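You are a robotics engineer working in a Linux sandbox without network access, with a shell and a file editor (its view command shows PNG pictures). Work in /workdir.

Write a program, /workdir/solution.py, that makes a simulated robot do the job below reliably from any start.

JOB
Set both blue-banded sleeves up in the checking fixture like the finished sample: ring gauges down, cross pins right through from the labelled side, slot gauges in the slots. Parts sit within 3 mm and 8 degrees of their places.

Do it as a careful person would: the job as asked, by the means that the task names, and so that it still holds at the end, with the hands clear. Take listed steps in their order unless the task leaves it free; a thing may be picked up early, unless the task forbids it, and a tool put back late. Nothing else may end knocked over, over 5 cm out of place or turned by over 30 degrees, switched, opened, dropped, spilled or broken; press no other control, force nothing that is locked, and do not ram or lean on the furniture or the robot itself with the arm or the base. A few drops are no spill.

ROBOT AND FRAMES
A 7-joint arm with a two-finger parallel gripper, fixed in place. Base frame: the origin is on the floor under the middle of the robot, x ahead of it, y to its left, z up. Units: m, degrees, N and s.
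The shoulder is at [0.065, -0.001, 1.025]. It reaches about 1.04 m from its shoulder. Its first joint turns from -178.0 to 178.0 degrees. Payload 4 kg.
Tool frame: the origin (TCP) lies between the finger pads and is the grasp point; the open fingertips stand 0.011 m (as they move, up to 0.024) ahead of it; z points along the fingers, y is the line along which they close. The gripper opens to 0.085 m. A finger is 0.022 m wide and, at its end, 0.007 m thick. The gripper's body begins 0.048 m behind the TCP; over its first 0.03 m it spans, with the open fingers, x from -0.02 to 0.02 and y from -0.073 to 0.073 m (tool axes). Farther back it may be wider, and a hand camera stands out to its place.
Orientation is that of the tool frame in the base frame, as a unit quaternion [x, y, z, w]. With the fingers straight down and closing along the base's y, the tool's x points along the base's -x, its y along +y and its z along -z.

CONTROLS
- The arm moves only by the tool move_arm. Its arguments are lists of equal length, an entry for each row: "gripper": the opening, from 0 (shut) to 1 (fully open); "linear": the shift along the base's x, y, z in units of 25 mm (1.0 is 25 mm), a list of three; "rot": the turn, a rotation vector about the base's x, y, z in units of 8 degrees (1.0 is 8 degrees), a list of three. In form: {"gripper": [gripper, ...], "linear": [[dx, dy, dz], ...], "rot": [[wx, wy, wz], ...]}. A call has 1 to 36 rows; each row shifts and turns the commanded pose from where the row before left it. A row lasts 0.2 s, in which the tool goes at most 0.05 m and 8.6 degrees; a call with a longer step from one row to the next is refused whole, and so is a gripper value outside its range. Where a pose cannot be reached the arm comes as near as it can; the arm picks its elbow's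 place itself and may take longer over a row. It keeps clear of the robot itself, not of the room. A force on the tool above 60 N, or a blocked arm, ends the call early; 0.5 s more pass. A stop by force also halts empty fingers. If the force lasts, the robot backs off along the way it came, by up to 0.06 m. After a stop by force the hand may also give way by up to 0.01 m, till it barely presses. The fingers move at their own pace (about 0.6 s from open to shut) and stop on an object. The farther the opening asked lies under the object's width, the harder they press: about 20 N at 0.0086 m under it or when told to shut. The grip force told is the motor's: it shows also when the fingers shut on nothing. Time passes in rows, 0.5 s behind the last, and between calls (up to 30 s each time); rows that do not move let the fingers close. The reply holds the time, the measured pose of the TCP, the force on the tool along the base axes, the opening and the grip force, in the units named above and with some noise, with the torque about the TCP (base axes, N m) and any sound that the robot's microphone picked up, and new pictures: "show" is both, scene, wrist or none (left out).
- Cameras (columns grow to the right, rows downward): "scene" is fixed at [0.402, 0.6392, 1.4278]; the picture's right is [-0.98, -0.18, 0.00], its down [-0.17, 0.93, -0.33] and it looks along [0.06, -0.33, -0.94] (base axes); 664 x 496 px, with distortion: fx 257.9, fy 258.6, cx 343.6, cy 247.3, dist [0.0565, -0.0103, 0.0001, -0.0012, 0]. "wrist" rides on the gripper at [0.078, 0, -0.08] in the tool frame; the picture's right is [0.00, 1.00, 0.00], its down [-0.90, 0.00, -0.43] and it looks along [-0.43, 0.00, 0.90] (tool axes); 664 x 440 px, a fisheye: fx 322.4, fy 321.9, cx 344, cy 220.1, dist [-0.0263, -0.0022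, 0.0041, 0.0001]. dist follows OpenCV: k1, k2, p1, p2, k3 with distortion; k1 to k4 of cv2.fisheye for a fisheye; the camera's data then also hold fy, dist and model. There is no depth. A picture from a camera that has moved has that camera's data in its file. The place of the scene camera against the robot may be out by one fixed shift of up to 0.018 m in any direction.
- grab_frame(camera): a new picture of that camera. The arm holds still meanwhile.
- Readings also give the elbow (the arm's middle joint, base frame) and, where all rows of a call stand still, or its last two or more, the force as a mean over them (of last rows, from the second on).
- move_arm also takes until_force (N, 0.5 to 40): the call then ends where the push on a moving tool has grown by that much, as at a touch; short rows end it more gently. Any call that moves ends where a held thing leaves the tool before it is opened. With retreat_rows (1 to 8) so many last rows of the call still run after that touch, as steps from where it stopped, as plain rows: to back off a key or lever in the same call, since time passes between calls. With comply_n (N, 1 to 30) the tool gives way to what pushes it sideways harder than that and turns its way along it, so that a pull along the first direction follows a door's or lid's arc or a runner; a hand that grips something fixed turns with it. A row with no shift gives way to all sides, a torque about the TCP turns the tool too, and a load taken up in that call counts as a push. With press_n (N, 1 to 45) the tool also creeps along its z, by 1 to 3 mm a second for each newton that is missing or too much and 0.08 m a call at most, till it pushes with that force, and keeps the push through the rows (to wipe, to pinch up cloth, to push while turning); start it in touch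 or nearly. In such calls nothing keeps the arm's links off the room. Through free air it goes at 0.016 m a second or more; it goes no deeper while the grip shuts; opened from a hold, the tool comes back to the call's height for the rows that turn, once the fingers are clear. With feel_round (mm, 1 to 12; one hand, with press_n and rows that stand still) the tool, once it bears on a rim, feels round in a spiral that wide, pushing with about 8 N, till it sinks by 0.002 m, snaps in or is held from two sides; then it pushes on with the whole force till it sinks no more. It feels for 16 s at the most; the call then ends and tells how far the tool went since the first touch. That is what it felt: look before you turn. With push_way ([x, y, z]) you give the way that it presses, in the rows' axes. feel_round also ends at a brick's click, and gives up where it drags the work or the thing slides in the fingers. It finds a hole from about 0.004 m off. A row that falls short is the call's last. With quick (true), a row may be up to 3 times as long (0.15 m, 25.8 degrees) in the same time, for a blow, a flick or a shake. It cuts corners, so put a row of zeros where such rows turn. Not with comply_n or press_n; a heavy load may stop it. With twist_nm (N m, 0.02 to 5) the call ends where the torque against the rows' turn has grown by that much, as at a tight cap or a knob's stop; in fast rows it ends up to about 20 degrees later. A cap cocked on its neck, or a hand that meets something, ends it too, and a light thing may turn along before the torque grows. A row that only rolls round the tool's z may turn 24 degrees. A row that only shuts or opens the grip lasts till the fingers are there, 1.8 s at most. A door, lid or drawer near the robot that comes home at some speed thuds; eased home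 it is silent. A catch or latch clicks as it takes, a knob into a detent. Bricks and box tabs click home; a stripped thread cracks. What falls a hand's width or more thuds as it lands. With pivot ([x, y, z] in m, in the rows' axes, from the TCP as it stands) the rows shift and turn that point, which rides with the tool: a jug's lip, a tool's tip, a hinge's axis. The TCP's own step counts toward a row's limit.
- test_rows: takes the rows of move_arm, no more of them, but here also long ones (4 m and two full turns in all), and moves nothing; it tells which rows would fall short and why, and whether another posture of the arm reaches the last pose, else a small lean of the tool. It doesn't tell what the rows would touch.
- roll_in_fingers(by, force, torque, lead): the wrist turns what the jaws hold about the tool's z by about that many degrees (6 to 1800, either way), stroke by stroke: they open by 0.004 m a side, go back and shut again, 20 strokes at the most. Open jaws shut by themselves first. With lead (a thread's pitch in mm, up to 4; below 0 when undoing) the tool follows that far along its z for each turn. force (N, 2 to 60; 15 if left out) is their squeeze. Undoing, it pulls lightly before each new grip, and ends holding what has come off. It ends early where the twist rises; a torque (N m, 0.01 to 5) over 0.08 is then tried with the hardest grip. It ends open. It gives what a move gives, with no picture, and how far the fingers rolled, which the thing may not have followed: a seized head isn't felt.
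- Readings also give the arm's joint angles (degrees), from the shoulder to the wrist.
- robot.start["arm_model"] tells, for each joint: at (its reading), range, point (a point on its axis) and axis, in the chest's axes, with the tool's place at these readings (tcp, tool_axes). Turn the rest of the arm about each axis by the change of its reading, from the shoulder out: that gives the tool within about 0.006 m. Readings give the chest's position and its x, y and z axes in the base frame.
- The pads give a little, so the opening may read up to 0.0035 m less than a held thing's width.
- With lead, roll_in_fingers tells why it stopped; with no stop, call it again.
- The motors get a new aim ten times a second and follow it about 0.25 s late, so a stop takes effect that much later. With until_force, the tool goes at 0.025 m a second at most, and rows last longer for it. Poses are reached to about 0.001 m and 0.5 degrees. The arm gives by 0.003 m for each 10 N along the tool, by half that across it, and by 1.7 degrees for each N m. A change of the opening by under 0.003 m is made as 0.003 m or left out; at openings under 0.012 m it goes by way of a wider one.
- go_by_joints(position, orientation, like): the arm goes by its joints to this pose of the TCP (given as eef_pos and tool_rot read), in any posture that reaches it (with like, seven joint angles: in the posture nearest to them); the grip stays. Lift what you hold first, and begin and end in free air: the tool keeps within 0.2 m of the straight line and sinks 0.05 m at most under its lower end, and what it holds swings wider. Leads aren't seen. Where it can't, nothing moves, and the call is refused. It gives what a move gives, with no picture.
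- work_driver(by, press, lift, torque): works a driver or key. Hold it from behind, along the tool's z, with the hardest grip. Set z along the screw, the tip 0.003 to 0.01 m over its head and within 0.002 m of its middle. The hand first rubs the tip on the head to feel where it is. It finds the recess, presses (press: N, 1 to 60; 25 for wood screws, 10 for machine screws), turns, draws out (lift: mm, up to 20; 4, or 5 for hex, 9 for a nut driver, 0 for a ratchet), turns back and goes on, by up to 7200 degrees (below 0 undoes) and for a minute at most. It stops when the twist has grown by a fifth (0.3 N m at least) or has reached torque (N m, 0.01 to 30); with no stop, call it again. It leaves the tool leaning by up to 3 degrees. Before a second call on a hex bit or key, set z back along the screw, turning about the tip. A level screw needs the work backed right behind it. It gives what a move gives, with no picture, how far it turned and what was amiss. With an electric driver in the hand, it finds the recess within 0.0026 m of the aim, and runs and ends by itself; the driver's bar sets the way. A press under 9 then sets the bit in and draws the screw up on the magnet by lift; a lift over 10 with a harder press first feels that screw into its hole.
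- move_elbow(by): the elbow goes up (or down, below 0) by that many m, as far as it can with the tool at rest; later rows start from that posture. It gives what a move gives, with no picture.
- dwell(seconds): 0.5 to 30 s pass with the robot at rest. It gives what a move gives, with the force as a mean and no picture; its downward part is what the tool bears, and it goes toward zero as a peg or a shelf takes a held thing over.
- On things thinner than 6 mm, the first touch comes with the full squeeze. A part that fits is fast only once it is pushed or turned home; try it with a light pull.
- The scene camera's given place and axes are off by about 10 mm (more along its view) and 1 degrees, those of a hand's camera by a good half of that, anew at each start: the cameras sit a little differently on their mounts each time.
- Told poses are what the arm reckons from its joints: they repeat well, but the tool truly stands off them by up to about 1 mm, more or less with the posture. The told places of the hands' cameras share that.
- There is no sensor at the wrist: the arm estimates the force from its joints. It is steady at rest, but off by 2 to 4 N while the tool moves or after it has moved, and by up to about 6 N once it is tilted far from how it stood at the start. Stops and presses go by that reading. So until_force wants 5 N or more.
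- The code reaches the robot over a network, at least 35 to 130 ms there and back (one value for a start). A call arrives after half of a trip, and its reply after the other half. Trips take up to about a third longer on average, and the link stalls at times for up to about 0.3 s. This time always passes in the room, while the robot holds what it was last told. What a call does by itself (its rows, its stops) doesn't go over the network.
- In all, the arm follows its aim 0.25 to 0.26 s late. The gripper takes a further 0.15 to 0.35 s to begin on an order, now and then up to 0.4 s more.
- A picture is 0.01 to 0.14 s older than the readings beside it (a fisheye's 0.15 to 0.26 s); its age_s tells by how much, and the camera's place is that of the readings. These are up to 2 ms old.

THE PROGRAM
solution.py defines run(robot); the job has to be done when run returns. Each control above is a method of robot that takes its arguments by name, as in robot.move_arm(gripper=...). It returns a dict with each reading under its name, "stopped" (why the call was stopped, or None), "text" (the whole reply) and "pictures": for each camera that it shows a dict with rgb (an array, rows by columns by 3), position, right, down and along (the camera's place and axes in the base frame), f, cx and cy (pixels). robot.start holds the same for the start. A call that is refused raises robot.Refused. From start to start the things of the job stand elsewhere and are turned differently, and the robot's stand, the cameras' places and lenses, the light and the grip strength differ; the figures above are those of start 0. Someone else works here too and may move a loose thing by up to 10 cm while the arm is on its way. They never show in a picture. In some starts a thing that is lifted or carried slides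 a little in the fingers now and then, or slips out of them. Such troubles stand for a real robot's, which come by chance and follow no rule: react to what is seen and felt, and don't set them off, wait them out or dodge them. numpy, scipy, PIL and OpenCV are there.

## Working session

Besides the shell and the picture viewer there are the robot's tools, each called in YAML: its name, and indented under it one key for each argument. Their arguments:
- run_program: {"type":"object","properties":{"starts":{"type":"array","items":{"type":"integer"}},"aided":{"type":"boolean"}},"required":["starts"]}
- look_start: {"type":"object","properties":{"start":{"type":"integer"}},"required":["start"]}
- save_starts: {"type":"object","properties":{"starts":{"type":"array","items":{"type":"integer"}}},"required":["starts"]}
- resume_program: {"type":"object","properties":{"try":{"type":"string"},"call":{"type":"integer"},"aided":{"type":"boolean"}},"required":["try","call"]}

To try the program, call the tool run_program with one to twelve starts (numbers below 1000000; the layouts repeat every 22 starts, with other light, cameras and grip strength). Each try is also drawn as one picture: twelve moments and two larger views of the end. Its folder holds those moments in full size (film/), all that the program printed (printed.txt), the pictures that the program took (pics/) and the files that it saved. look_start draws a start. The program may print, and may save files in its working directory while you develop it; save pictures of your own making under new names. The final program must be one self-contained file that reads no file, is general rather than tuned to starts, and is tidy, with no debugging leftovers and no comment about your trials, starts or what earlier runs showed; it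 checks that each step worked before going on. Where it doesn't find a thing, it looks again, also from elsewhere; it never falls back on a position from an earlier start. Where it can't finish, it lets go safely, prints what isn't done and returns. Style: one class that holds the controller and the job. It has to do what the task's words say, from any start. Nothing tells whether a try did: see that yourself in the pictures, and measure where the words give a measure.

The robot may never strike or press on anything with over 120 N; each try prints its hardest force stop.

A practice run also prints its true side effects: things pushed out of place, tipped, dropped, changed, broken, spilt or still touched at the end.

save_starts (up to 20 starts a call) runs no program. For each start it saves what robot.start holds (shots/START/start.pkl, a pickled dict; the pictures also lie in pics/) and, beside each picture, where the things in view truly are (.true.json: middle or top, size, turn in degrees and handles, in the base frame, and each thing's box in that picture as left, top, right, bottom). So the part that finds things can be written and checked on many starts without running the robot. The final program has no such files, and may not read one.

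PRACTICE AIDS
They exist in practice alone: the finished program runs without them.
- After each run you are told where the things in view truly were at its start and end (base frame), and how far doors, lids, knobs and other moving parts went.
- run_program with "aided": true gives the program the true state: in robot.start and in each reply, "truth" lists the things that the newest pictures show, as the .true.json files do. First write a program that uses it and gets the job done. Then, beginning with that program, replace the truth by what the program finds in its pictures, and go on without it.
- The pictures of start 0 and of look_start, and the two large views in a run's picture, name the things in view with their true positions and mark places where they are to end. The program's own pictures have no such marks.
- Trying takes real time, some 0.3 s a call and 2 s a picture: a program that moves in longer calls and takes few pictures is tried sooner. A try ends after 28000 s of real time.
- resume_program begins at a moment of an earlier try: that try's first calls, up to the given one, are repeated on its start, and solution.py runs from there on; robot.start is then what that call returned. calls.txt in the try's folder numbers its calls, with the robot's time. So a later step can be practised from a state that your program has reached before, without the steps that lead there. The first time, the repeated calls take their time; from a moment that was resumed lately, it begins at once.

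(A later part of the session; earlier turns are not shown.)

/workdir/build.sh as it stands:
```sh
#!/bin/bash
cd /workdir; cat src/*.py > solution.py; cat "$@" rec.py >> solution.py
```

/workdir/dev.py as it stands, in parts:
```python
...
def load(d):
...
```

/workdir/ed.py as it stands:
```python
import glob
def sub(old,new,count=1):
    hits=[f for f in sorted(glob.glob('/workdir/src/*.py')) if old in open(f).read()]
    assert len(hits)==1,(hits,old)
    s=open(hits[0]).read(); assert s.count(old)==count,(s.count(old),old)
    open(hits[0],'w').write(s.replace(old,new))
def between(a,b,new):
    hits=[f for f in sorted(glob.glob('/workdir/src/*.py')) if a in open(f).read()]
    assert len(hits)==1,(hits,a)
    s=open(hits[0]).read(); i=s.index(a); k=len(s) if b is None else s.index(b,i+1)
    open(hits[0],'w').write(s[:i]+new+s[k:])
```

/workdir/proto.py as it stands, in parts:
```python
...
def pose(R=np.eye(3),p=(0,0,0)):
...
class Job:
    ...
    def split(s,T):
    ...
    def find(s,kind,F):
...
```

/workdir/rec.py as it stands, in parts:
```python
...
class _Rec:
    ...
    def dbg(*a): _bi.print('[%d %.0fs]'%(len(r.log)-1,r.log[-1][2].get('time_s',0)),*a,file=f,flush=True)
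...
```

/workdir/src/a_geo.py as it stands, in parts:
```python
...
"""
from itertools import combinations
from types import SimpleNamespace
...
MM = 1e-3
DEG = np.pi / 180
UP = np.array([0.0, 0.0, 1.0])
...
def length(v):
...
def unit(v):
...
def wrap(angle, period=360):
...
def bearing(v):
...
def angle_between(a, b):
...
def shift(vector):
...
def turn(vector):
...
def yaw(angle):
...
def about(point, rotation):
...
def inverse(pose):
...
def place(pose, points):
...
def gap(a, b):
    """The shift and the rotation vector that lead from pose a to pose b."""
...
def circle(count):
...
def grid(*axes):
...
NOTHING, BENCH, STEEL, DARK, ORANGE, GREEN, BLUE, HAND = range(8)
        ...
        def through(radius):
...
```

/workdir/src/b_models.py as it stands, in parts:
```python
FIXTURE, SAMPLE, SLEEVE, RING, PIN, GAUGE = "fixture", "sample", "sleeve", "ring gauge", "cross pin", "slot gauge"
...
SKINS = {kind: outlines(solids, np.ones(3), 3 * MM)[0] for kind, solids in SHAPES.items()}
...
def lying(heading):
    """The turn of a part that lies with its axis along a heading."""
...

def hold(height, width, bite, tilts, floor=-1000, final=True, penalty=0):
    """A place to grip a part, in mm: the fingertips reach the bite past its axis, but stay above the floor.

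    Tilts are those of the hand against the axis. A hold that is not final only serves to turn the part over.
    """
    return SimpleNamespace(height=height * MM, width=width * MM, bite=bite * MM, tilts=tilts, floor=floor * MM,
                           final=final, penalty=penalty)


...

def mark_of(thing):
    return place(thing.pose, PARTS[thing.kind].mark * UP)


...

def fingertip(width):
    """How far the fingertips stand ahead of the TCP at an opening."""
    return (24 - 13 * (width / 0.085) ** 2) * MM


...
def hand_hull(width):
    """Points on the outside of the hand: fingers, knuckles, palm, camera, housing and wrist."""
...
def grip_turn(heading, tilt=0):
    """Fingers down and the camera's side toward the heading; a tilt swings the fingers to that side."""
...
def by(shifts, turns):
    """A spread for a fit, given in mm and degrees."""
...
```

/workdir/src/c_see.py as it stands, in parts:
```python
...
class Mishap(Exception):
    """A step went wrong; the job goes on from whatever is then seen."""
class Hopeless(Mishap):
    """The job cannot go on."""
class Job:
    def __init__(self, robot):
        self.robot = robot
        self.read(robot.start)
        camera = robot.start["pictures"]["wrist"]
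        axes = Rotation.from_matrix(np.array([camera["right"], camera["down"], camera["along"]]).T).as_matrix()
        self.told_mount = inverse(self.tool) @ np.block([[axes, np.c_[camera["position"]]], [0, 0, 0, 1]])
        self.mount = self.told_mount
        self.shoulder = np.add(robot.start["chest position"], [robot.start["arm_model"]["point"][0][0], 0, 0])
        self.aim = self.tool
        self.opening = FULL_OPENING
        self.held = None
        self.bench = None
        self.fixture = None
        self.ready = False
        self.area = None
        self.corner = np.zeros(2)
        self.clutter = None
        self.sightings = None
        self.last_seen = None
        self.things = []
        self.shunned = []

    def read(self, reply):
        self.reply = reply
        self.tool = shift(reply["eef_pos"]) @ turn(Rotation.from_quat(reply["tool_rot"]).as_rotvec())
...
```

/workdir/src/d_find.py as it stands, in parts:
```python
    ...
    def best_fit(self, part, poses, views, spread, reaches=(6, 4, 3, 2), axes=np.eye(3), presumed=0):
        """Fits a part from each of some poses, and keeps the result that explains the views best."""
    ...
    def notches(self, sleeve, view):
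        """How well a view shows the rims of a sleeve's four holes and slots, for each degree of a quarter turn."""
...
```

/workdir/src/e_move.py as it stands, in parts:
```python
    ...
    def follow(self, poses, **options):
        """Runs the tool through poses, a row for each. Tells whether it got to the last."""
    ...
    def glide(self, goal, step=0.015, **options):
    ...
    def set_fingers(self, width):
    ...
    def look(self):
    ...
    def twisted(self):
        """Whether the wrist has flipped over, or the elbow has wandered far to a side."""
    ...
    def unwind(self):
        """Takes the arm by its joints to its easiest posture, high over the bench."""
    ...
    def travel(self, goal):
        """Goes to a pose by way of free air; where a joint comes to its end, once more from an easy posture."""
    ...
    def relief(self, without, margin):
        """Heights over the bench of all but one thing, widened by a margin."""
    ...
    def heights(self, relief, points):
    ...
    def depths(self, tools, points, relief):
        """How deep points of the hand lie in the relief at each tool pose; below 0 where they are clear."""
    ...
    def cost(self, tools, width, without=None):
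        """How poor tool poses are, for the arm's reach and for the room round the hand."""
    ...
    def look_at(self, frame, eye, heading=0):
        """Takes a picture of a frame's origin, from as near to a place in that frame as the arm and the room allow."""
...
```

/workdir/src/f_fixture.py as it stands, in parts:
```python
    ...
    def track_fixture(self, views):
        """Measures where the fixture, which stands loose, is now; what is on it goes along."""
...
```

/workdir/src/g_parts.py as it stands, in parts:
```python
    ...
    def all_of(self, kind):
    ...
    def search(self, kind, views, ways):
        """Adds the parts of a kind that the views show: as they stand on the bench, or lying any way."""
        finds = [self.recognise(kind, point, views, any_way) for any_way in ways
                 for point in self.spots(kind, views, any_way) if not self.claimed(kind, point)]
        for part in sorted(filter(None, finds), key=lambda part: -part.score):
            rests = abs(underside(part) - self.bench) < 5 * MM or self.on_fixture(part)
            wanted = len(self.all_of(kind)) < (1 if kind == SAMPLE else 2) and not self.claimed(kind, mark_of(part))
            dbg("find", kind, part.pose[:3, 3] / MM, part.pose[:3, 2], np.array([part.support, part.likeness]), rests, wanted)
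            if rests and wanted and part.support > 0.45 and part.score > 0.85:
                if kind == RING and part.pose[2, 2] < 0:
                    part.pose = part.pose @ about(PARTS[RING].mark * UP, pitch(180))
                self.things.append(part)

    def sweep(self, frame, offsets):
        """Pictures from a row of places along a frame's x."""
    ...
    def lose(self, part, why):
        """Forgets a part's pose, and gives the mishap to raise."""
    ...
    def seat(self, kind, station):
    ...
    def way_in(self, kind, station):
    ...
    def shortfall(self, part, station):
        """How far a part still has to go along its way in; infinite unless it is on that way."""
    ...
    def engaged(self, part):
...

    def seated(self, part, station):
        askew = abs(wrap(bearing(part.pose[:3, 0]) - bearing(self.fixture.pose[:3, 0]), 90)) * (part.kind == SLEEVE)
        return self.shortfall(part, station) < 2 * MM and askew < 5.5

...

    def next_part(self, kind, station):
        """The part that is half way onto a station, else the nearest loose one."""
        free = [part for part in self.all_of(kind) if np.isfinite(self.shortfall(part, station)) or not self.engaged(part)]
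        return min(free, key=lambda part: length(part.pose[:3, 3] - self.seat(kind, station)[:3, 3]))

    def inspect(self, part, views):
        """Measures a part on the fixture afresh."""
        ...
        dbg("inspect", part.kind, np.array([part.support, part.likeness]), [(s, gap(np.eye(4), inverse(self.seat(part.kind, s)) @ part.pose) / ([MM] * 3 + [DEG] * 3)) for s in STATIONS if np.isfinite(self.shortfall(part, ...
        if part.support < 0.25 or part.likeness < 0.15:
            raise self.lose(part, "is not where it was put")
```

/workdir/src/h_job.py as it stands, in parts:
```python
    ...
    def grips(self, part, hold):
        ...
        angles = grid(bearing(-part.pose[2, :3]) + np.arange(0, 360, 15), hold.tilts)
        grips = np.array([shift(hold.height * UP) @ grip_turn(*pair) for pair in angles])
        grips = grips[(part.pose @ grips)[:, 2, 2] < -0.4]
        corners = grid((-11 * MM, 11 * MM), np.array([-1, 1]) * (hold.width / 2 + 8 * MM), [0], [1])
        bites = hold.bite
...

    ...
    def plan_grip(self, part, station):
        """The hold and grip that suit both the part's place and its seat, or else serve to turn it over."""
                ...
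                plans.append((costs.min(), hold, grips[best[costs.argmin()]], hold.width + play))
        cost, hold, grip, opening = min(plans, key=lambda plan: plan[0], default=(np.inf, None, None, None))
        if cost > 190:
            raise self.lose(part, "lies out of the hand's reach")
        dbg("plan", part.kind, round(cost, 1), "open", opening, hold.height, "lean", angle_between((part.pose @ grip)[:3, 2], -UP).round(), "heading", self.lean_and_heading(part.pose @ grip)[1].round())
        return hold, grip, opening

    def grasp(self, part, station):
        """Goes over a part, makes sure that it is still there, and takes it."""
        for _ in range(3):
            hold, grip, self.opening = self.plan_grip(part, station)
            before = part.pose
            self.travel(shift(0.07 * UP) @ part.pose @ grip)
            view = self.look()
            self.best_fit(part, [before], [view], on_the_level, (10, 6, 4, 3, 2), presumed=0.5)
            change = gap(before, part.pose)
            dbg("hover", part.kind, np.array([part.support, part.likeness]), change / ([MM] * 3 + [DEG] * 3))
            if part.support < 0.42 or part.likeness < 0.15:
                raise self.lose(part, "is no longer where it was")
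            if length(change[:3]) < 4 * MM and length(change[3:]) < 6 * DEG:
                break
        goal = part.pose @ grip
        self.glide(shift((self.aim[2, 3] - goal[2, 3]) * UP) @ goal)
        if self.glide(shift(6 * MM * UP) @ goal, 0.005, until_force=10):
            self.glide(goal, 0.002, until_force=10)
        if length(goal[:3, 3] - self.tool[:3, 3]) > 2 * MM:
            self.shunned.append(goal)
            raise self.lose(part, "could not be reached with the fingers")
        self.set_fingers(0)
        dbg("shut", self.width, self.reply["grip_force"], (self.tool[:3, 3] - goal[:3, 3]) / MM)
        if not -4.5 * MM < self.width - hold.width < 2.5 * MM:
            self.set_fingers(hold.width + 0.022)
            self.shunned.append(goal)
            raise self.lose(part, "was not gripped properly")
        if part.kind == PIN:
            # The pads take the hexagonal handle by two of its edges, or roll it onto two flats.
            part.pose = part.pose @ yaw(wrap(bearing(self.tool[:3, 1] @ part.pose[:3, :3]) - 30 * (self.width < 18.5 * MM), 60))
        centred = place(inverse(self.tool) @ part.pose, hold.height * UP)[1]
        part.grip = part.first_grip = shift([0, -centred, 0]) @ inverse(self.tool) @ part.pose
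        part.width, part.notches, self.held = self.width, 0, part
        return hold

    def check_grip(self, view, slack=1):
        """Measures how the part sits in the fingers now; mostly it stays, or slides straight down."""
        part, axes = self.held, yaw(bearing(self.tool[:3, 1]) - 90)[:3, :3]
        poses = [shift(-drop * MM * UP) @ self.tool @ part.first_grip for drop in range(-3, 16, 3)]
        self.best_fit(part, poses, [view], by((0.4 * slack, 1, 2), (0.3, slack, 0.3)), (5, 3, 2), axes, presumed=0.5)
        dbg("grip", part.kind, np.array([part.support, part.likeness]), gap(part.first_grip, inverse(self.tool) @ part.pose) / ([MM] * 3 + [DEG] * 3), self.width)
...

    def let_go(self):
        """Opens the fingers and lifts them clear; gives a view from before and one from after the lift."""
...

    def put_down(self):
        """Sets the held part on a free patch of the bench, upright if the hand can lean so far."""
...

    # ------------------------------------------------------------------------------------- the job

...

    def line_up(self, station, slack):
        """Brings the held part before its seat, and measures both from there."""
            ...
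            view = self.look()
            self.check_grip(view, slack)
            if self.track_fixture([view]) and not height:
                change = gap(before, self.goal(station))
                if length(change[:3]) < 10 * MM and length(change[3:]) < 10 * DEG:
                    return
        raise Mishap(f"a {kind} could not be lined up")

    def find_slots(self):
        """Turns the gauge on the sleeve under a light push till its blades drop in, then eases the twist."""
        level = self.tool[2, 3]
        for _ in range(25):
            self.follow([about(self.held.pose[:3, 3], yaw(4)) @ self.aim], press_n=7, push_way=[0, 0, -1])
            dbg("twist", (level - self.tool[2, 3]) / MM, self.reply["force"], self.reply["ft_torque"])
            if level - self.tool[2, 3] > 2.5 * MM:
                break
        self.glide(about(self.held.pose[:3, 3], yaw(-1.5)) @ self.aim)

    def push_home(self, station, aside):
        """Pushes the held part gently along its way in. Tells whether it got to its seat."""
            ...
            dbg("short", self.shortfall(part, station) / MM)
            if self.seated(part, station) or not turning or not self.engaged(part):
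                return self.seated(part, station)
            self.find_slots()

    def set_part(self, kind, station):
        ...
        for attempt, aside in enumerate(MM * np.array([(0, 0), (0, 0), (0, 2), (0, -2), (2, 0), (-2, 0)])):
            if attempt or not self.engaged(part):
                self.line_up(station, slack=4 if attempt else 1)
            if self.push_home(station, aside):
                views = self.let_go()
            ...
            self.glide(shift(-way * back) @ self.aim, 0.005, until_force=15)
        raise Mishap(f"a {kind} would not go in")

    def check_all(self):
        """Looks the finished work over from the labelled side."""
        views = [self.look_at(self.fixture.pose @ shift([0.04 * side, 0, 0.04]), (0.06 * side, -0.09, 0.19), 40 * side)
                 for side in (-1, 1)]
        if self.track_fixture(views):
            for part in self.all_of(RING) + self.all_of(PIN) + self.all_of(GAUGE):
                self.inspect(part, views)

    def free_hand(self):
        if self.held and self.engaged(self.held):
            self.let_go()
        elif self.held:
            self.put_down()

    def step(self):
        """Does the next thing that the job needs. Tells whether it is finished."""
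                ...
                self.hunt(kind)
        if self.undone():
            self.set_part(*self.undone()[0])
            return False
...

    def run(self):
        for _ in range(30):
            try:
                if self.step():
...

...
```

View /workdir/v/b272.png

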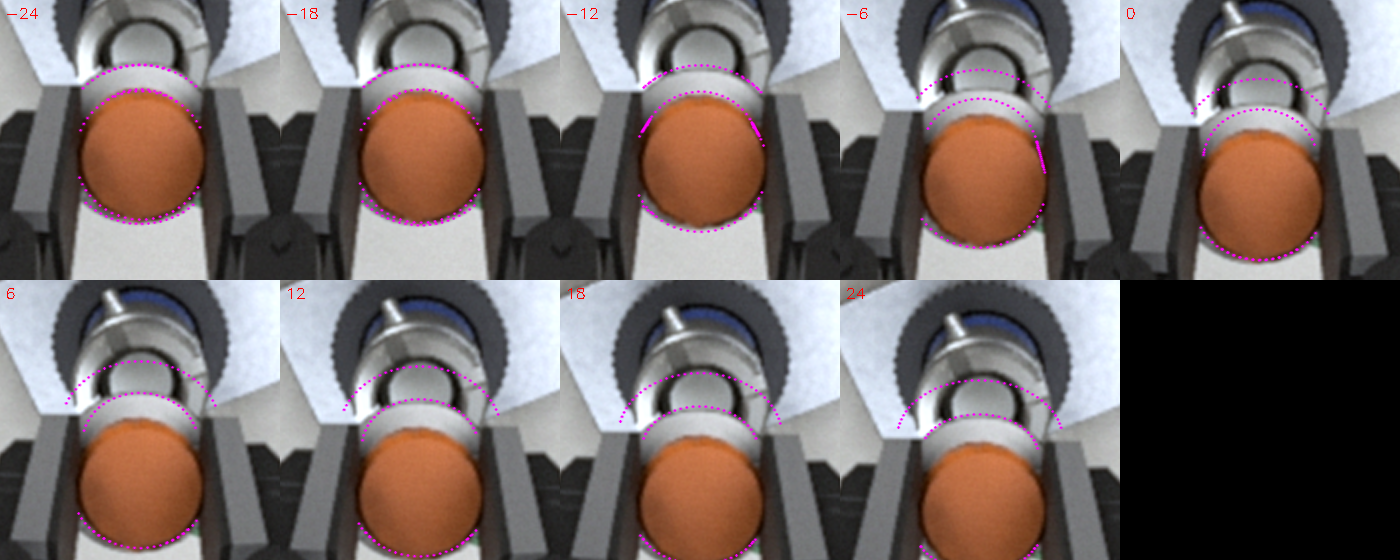

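```bash
cd /workdir; python - <<'E'
from ed import *
between('def hold(height','def mark_of(thing)','''def hold(height, width, bite, tilts, floor=-1000, roll=0, final=True, penalty=0):
    """A place to grip a part, in mm: the fingertips reach the bite past its axis, but stay above the floor.

    Tilts are those of the hand against the axis; with a roll of 90 the fingers close along it.
    A hold that is not final only serves to put the part down another way.
    """
    return SimpleNamespace(height=height * MM, width=width * MM, bite=bite * MM, tilts=tilts, floor=floor * MM,
                           roll=roll, final=final, penalty=penalty)


FROM_ABOVE, FROM_BELOW, ACROSS = np.arange(-70, 71, 5), np.arange(120, 241, 10), np.arange(60, 121, 5)
# paint: what a part is known by; mark: where that lies along its axis; size: how far it spreads from there;
# seat: its pose at the foot of a post; turns: how many turns about its axis will do there;
# stroke: the way along its axis from the first touch to the seat; force: the push that ends that way;
# leeway: how far short of the seat it may be let go; rests: slopes of its axis at rest, with how poor each is.
PARTS = {
    SLEEVE: SimpleNamespace(
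        paint=BLUE, mark=25 * MM, size=18 * MM, seat=np.eye(4), turns=4, stroke=-50 * MM, force=9, leeway=10 * MM,
        rests={90: 0, 0: 30},
        holds=[hold(42, 34, 16, FROM_ABOVE), hold(14, 34, 14, FROM_BELOW, final=False),
               hold(29, 58, 12, (-90, 90), roll=90, final=False, penalty=5)]),
    RING: SimpleNamespace(
        paint=DARK, mark=9 * MM, size=29 * MM, seat=np.eye(4), turns=24, stroke=-58 * MM, force=9, leeway=8 * MM,
        rests={90: 0, -90: 0},
        holds=[hold(9, 56, 7, FROM_ABOVE, floor=2), hold(9, 56, 8, (-130, -50, 50, 130), final=False)]),
    PIN: SimpleNamespace(
        paint=GREEN, mark=0, size=20 * MM, seat=shift([0, -35.7 * MM, 37 * MM]) @ lying(90), turns=24, stroke=43 * MM,
        force=6, leeway=2 * MM, rests={0: 0},
        holds=[hold(0, 20, 7, ACROSS), hold(-8, 20, 7, ACROSS, penalty=3), hold(0, 20, 7, (30, 150), final=False)]),
    GAUGE: SimpleNamespace(
        paint=ORANGE, mark=21 * MM, size=16 * MM, seat=shift(51 * MM * UP), turns=24, stroke=-7 * MM, force=7,
        leeway=2 * MM, rests={90: 0, 0: 30},
        holds=[hold(21, 24, 8.5, FROM_ABOVE, floor=12.5), hold(9, 34, 8, np.r_[60:301:10], final=False)]),
    SAMPLE: SimpleNamespace(paint=ORANGE, mark=88 * MM, size=16 * MM),
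}
ORDER, STATIONS = (SLEEVE, RING, PIN, GAUGE), {"left": -50 * MM, "right": 50 * MM}


''')
sub('''        grips = np.array([shift(hold.height * UP) @ grip_turn(*pair) for pair in angles])
''','''        grips = np.array([shift(hold.height * UP) @ grip_turn(*pair) @ yaw(hold.roll) for pair in angles])
''')
sub('''        cost, hold, grip, opening = min(plans, key=lambda plan: plan[0], default=(np.inf, None, None, None))
        if cost > 190:
            raise self.lose(part, "lies out of the hand's reach")
''','''        cost, hold, grip, opening = min(plans, key=lambda plan: plan[0])
        if cost > 190:
            raise self.draw_clear(part)
''')
between('    def grasp(self, part','    def let_go(self)','''    def grasp(self, part, station):
        """Goes over a part, makes sure that it is still there, and takes it."""
        if self.twisted():
            self.unwind()
        for _ in range(3):
            hold, grip, self.opening = self.plan_grip(part, station)
            before = part.pose
            self.travel(shift(0.07 * UP) @ part.pose @ grip)
            view = self.look()
            self.best_fit(part, [before], [view], on_the_level, (10, 6, 4, 3, 2), presumed=0.5)
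            change = gap(before, part.pose)
            dbg("hover", part.kind, np.array([part.support, part.likeness]), change / ([MM] * 3 + [DEG] * 3))
            if part.support < 0.42 or part.likeness < 0.15:
                raise self.lose(part, "is no longer where it was")
            if length(change[:3]) < 4 * MM and length(change[3:]) < 6 * DEG:
                break
        goal = part.pose @ grip
        hemmed_in = self.depths(goal, hand_hull(self.opening), self.relief(part, 4 * MM)).max() > 0
        if self.failed_grips >= (1 if hemmed_in else 3) and not self.engaged(part):
            raise self.draw_clear(part)
        self.failed_grips += 1
        self.glide(shift((self.aim[2, 3] - goal[2, 3]) * UP) @ goal)
        if self.glide(shift(6 * MM * UP) @ goal, 0.005, until_force=10):
            self.glide(goal, 0.002, until_force=10)
        if length(goal[:3, 3] - self.tool[:3, 3]) > 2.5 * MM:
            self.shunned.append(goal)
            raise self.lose(part, "could not be reached with the fingers")
        self.set_fingers(0)
        dbg("shut", self.width, self.reply["grip_force"], (self.tool[:3, 3] - goal[:3, 3]) / MM)
        if not -4.5 * MM < self.width - hold.width < 2.5 * MM:
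            self.set_fingers(hold.width + 0.022)
            self.shunned.append(goal)
            raise self.lose(part, "was not gripped properly")
        if part.kind == PIN:
            # The pads take the hexagonal handle by two of its edges, or roll it onto two flats.
            across = bearing(self.tool[:3, 1] @ part.pose[:3, :3])
            part.pose = part.pose @ yaw(wrap(across - 30 * (self.width < 18.5 * MM), 60))
        centred = place(inverse(self.tool) @ part.pose, hold.height * UP)[1]
        part.grip = part.first_grip = shift([0, -centred, 0]) @ inverse(self.tool) @ part.pose
        part.width, part.notches, self.held, self.failed_grips = self.width, 0, part, 0
        return hold

    def check_grip(self, view, doubt=False):
        """Measures how the part sits in the fingers now: mostly it stays or slides down, in doubt it may have tipped."""
        part, axes, slack = self.held, yaw(bearing(self.tool[:3, 1]) - 90)[:3, :3], 4 if doubt else 1
        centre = place(self.tool, (fingertip(self.width) - 8 * MM) * UP)
        poses = [shift(-drop * MM * UP) @ about(centre, turn(self.tool[:3, 1] * tip * DEG)) @ self.tool @ part.first_grip
                 for drop in range(-3, 16, 3) for tip in (range(-24, 25, 8) if doubt else [0])]
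        self.best_fit(part, [self.tool @ part.grip] + poses, [view], by((0.4 * slack, 1, 2), (0.3, slack, 0.3)),
                      (5, 3, 2), axes, presumed=0.5)
        dbg("grip", part.kind, np.array([part.support, part.likeness]), gap(part.first_grip, inverse(self.tool) @ part.pose) / ([MM] * 3 + [DEG] * 3), self.width)
        if not plausible(part):
            if doubt:
                raise Mishap(f"a {part.kind} has shifted in the fingers")
            return self.check_grip(view, doubt=True)
        if part.kind == SLEEVE:
            part.notches = part.notches + self.notches(part, view)
            part.pose = part.pose @ yaw(part.notches.argmax())
        part.grip = inverse(self.tool) @ part.pose

''')
between('    def put_down(self)','    # ------------------------------------------------------------------------------------- the job','''    def unfit(self, spots, part):
        """How poor points of the bench are as a place for a part: crowded, near the edge or hard to reach."""
        crowding = sum(self.heights(self.relief(part, margin), spots) > 0.005 for margin in (0.01, 0.03, 0.05, 0.07, 0.09))
        return (crowding + 20 * np.maximum(abs(length((spots - self.shoulder)[..., :2]) - 0.52) - 0.06, 0)
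                + 40 * np.maximum(-place(inverse(self.area), spots)[..., 1] - 0.1, 0))

    def put_down(self):
        """Sets the held part on a free patch of the bench, upright if the hand can lean so far."""
        part = self.held
        spots = place(self.area, grid(np.arange(-0.3, 0.31, 0.02), np.arange(-0.12, 0.13, 0.02), [0]))
        spot = spots[(self.unfit(spots, part) + length(spots - self.tool[:3, 3])).argmin()]
        points = np.r_[place(part.grip, SKINS[part.kind]), hand_hull(self.width + 0.016) + 2 * MM * UP]
        tools = np.array([grip_turn(*pair) for pair in grid(np.arange(0, 360, 15), np.arange(-60, 61, 2))])
        tools[:, :3, 3] = spot - np.outer((tools[:, 2, :3] @ points.T).min(1), UP)
        axes = (tools @ part.grip)[:, :3, 2]
        costs = np.min([poor + 3 * abs(90 - angle_between(axes, UP) - slope)
                        for slope, poor in PARTS[part.kind].rests.items()], 0)
        if part.kind != PIN:
            # A part that lies is taken from its top's side, which therefore should not face away.
            costs += 10 * np.maximum(axes[:, :2] @ unit((spot - self.shoulder)[:2]), 0)
        goal = tools[(costs + self.cost(shift(2 * MM * UP) @ tools, self.width + 0.016, part)).argmin()]
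        self.travel(shift(0.025 * UP) @ goal)
        self.glide(shift(-3 * MM * UP) @ goal, 0.002, until_force=6)
        self.lose(part, "was put down")
        self.let_go()

    def draw_clear(self, part):
        """Sets the shut fingertips on a part that they can't get round, and draws it toward free bench."""
        skin = place(part.pose, SKINS[part.kind])
        top = skin[skin[:, 2] > skin[:, 2].max() - 1.5 * MM].mean(0)
        angles = grid(np.arange(0, 360, 15), np.arange(-50, 51, 10))
        tools = np.array([shift(top + 0.011 * abs(np.sin(tilt * DEG)) * UP) @ grip_turn(heading, tilt) @ shift(-fingertip(0) * UP)
                          for heading, tilt in angles])
        costs = self.cost(tools, 0, part) + 0.1 * abs(angles[:, 1])
        if costs.min() > 190:
            return Hopeless(f"a {part.kind} lies out of the hand's reach")
        ways = np.c_[0.04 * circle(16), np.zeros(16)]
        way = ways[self.unfit(skin[::5] + np.multiply.outer((0.3, 0.6, 1), ways)[:, :, None], part).mean((0, 2)).argmin()]
        self.opening, self.failed_grips, goal = 0, 0, tools[costs.argmin()]
        dbg("drag", costs.min(), angles[costs.argmin()], way)
        self.travel(shift(0.04 * UP) @ goal)
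        self.glide(shift(-2 * MM * UP) @ goal, 0.003, until_force=6)
        self.glide(shift(way) @ self.aim, 0.004, press_n=5, push_way=[0, 0, -1])
        self.glide(shift(0.04 * UP) @ self.aim)
        return self.lose(part, "had to be drawn clear")

''')
sub('''        self.shunned = []
''','''        self.shunned = []
        self.failed_grips = 0
        self.doubtful = False
''')
sub('''def fingertip(width):''','''def plausible(part):
    """Whether enough of a part's edges and paint showed where the last fit has put it."""
    return part.support + 0.4 * part.likeness > 0.45 and part.likeness > 0.15


def fingertip(width):''')
sub('''    def line_up(self, station, slack):''','''    def line_up(self, station, doubt):''')
sub('''            self.check_grip(view, slack)
            if self.track_fixture([view]) and not height:
                change = gap(before, self.goal(station))
                if length(change[:3]) < 10 * MM and length(change[3:]) < 10 * DEG:
''','''            self.check_grip(view, doubt)
            doubt = False
            if self.track_fixture([view]) and not height:
                change = gap(before, self.goal(station))
                if length(np.cross(change[:3], self.way_in(kind, station))) < 10 * MM and length(change[3:]) < 10 * DEG:
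''')
between('    def find_slots(self)','    def push_home','''    def find_slots(self):
        """Turns the gauge on the sleeve under a light push, pausing where it sinks, till its blades are in."""
        levels = [self.tool[2, 3]] * 2
        while len(levels) < 30 and levels[0] - levels[-1] < 2.5 * MM:
            angle = -1 if levels[-2] - levels[-1] > 0.6 * MM else 4
            self.follow([about(self.held.pose[:3, 3], yaw(angle)) @ self.aim], press_n=7, push_way=[0, 0, -1])
            levels.append(self.tool[2, 3])
            dbg("twist", (levels[0] - self.tool[2, 3]) / MM, self.reply["force"], self.reply["ft_torque"])
        self.glide(about(self.held.pose[:3, 3], yaw(-1)) @ self.aim)

''')
sub('''            if self.seated(part, station) or not turning or not self.engaged(part):
                return self.seated(part, station)
''','''            home = self.seated(part, station, PARTS[part.kind].leeway)
            if home or not turning or not self.engaged(part):
                return home
''')
sub('''            if attempt or not self.engaged(part):
                self.line_up(station, slack=4 if attempt else 1)
''','''            if attempt or not np.isfinite(self.shortfall(part, station)):
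                self.line_up(station, doubt=attempt == 1)
''')
sub('''        raise Mishap(f"a {kind} would not go in")
''','''        self.doubtful = True
        raise Mishap(f"a {kind} would not go in")
''')
sub('''    def seated(self, part, station):
''','''    def seated(self, part, station, leeway=2 * MM):
''')
sub('''self.shortfall(part, station) < 2 * MM and askew''','''self.shortfall(part, station) < leeway and askew''')
between('    def next_part(self','    def inspect(self','''    def next_part(self, kind, station):
        """The nearest part of a kind that is not in its place yet."""
        free = [part for part in self.all_of(kind) if not any(self.seated(part, other) for other in STATIONS)]
        return min(free, key=lambda part: length(part.pose[:3, 3] - self.seat(kind, station)[:3, 3]))

''')
sub('''        if part.support < 0.25 or part.likeness < 0.15:
            raise self.lose(part, "is not where''','''        if not plausible(part):
            raise self.lose(part, "is not where''')
sub('''                self.things.append(part)
''','''                self.things.append(part)
                self.doubtful |= self.engaged(part)
''')
between('    def check_all(self)','    def free_hand','''    def check_all(self):
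        """Looks over what is on the fixture from the labelled side. A pin vouches for the sleeve it goes through."""
        views = [self.look_at(self.fixture.pose @ shift([0.04 * side, 0, 0.04]), (0.06 * side, -0.09, 0.19), 40 * side)
                 for side in (-1, 1)]
        if self.track_fixture(views):
            undone = self.undone()
            for kind, station in product(ORDER, STATIONS):
                for part in self.all_of(kind) if kind != SLEEVE or (PIN, station) in undone else ():
                    if np.isfinite(self.shortfall(part, station)):
                        self.inspect(part, views)
            self.doubtful = False

''')
sub('from itertools import combinations','from itertools import combinations, product')
between('        if self.undone():\n','    def run(self)','''        if self.doubtful:
            self.check_all()
        elif self.undone():
            self.set_part(*self.undone()[0])
            self.doubtful |= not self.undone()
        return not self.doubtful and not self.undone()

''')
sub('for _ in range(30):\n            try:','for _ in range(50):\n            try:')
E
cat > x_resume.py <<'E'

def run(robot):
    import pickle
    d,call=open('/workdir/resume.txt').read().split()[:2]; steps_=int(open('/workdir/resume.txt').read().split()[2])
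    j=Job(SimpleNamespace(start=pickle.load(open(f'/workdir/runs/{d}/log.pkl','rb'))[0][2]))
    j.__dict__.update(pickle.load(open(f'/workdir/states/{d}_{call}.pkl','rb')))
    j.robot=robot; j.read(robot.start)
    for _ in range(steps_):
        try:
            if j.step(): break
        except Mishap as m: print(m); dbg('TROUBLE',m)
    print(j.undone())
E
echo "012_start11 130 4" > resume.txt; ./build.sh x_resume.py; python -c "import solution"
```

```text
(no output)
```

resume_program:
  try: "012_start11"
  call: 130

```text
start 11: the program ran to its end; ended at 422 s after 71 calls; force stops 0; side effects: none; picture: runs/016_start11/film.png
truly, at the start (base frame, m): ring gauge middle [0.695, 0.373, 0.744], turned -147.0 degrees; blue-banded sleeve middle [0.431, 0.35, 0.764], turned 0.0 degrees; cross pin middle [0.409, 0.165, 0.743], turned 52.0 degrees; slot gauge middle [0.34, 0.271, 0.75], turned -118.0 degrees; ring gauge middle [0.748, 0.06, 0.744], turned -134.0 degrees; blue-banded sleeve middle [0.84, 0.05, 0.764], turned 37.0 degrees; cross pin middle [0.639, 0.013, 0.743], turned 135.0 degrees; slot gauge middle [0.725, -0.045, 0.75], turned 131.0 degrees; checking fixture middle [0.622, 0.156, 0.768], turned -45.0 degrees; glued sample middle [0.368, 0.425, 0.784], turned -45.0 degrees
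truly, at the end (base frame, m): ring gauge middle [0.658, 0.121, 0.76], turned -136.0 degrees; blue-banded sleeve middle [0.587, 0.191, 0.78], turned 46.0 degrees; cross pin middle [0.577, 0.18, 0.788], turned -45.0 degrees; slot gauge middle [0.587, 0.191, 0.817], turned -135.0 degrees; ring gauge middle [0.587, 0.191, 0.76], turned -134.0 degrees; blue-banded sleeve middle [0.658, 0.121, 0.78], turned 43.0 degrees; cross pin middle [0.646, 0.11, 0.788], turned -54.0 degrees; slot gauge middle [0.658, 0.121, 0.817], turned 131.0 degrees; checking fixture middle [0.622, 0.156, 0.768], turned -45.0 degrees; bore plug middle [0.88, 0.103, 0.753], turned -135.0 degrees; bore plug middle [0.87, 0.142, 0.753], turned -135.0 degrees; pulse button middle [0.893, 0.246, 0.81], slid to -0.0 (shut 0.0, open 0.004); demagnetiser power switch middle [0.946, 0.299, 0.816], turned to 0.0 degrees (shut 0.0, open 60.0); setting master middle [1.061, -0.056, 0.765], turned -135.0 degrees
truly, parts that move: vice jaw slides from 0 (shut) to 36 (open) mm: 0 at the start, 0 to 0 on the way, 0 at the end; pulse button slides from 0 (shut) to 4 (open) mm: -0 at the start, -0 to -0 on the way, -0 at the end; demagnetiser power switch turns from 0 (shut) to 60 (open) degrees: 0 at the start, 0 to 0 on the way, 0 at the end; vice crank turns from 0 (shut) to 3240 (open) degrees: 0 at the start, 0 to 0 on the way, 0 at the end; comparator head slides from 0 (shut) to 42 (open) mm: 0.3 at the start, 0.3 to 0.3 on the way, 0.3 at the end; comparator power button slides from 0 (shut) to 4 (open) mm: -0 at the start, -0 to -0 on the way, -0 at the end
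[]
```

```bash
cd /workdir; cat > d.sh <<'E'
#!/bin/bash
# d.sh RUN : short form of dbg.txt
cat /workdir/runs/$1/dbg.txt | grep -v -E "twist|track|look|find.*False|\] cal|plate|label" | sed -e 's/stopped in row \([0-9]*\).*got/r\1/' -e 's/array//' -e 's/\(\.[0-9][0-9][0-9][0-9]\)[0-9]*/\1/g' -e 's/  */ /g' | cut -c1-150
E
chmod +x d.sh; ./d.sh 016_start11 | head -50
```

```text
[0 298s] plan cross pin 9.2 open 0.0419 0.0 lean 15.0 heading 35.0
[2 306s] hover cross pin [0.69 0.87] [-0.49 0.25 -0. 0. -0. -0. ]
[6 313s] shut 0.0177 27.9 [0.52 0.26 2.94]
[8 317s] grip cross pin [0.55 0.85] [-0.08 -0.33 0.78 0.02 -0.03 0. ] 0.0177
[10 321s] grip cross pin [0.52 0.86] [ 0.05 -0.37 0.23 0.01 0.03 -0.01] 0.0177
[12 327s] pushed [ 0.21 -0.06 0.31] [-1.8, -1.1, -1.3]
[13 328s] grip cross pin [0.58 0.81] [-0.05 -0.08 0.3 0. 0.05 0. ] 0.0177
[13 328s] short -0.1645
[17 334s] inspect cross pin [0.72 0.96] [('right', ([ -0.82, -0.5 , 0.07, -0.27, 0.21, -30.34]))]
[17 334s] plan slot gauge 0.5 open 0.046 0.021 lean 0.0 heading 38.0
[19 340s] hover slot gauge [0.8 0.9] [-0.19 -0.09 -0. -0. 0. 0. ]
[23 347s] shut 0.0239 28.1 [-0.22 0.35 0.23]
[25 352s] grip slot gauge [0.69 0.85] [ 0.1 0.17 0.21 0.01 -0.06 0. ] 0.0239
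[30 360s] stopped r9 [ 0.22 -0.06 6.29]
[30 360s] pushed [0.2 0.12 3.29] [-0.5, -0.6, 0.4]
[31 361s] grip slot gauge [0.69 0.86] [ 0.01 0.12 0.28 0.02 -0.02 -0. ] 0.0239
[31 361s] short 3.2175
[47 374s] grip slot gauge [0.65 0.78] [ 0.13 0.14 0.06 0.02 -0.1 -0. ] 0.0239
[47 374s] short 0.7437
[51 380s] inspect slot gauge [0.77 0.9 ] [('left', ([ 0.64, 0.01, -0.15, 0.02, -0.08, 24.83]))]
[51 380s] plan slot gauge 0.5 open 0.046 0.021 lean 0.0 heading -0.0
[53 386s] hover slot gauge [0.8 0.91] [-0.44 -0.05 -0. -0. 0. -0. ]
[57 394s] shut 0.0239 27.9 [-0. 0.15 0.23]
[59 398s] grip slot gauge [0.67 0.8 ] [ 0.01 0.13 0.44 0.01 0.16 -0. ] 0.0239
[62 404s] stopped r9 [ 0.34 -0.17 2.46]
[62 404s] pushed [ 0.36 0.12 -0.54] [-0.6, -0.9, 2.2]
[63 405s] grip slot gauge [0.57 0.81] [ 0.02 0.18 0.23 0. -0.03 0. ] 0.0239
[63 405s] short -0.3267
[67 411s] inspect slot gauge [0.79 0.94] [('right', ([ 0.52, -0.17, -0.48, -0.13, 0.19, 45.24]))]
[71 422s] inspect ring gauge [0.77 0.96] [('left', ([-0.55, 0.6 , 0.48, 0.05, -0.06, 45.04]))]
[71 422s] inspect ring gauge [0.81 0.96] [('right', ([-0.21, 0.44, -0.5 , 0.6 , -0.27, 44.85]))]
[71 422s] inspect cross pin [0.66 0.92] [('left', ([ 0.14, -0.49, -0.08, -0.44, 0.27, -0.04]))]
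[71 422s] inspect cross pin [0.54 0.94] [('right', ([ 0.26, -0.29, -0.23, -0.21, 0.17, -30.34]))]
[71 422s] inspect slot gauge [0.76 0.98] [('left', ([ 0.16, 0.56, -0.66, 0.16, 0.06, 24.83]))]
[71 422s] inspect slot gauge [0.78 0.92] [('right', ([ 0.24, 0.01, 0.9 , -0.18, -0.01, 45.24]))]
```

```bash
cd /workdir; ls; cat build.sh; wc -l src/*.py
```

```text
base.py
build.sh
cal1.pkl
cal2.pkl
cal5.pkl
cal8.pkl
d.sh
dev.py
ed.py
inhand.pkl
mkstate.py
mont.py
parts1.pkl
pics
proto.py
rec.py
resume.txt
runs
shots
show.py
solution.py
src
src_v12
start0
states
t1.py
t10.py
t11.py
t12.py
t13.py
t14.py
t15.py
t16.py
t17.py
t18.py
t19.py
t2.py
t20.py
t21.py
t22.py
t23.py
t24.py
t25.py
t26.py
t27.py
t3.py
t4.py
t5.py
t6.py
t7.py
t8.py
t9.py
v
vis0.py
x_resume.py
x_survey.py
x_unflip.py
#!/bin/bash
cd /workdir; cat src/*.py > solution.py; cat "$@" rec.py >> solution.py
  191 src/a_geo.py
  190 src/b_models.py
  140 src/c_see.py
  121 src/d_find.py
  200 src/e_move.py
  117 src/f_fixture.py
   92 src/g_parts.py
  296 src/h_job.py
 1347 total
```

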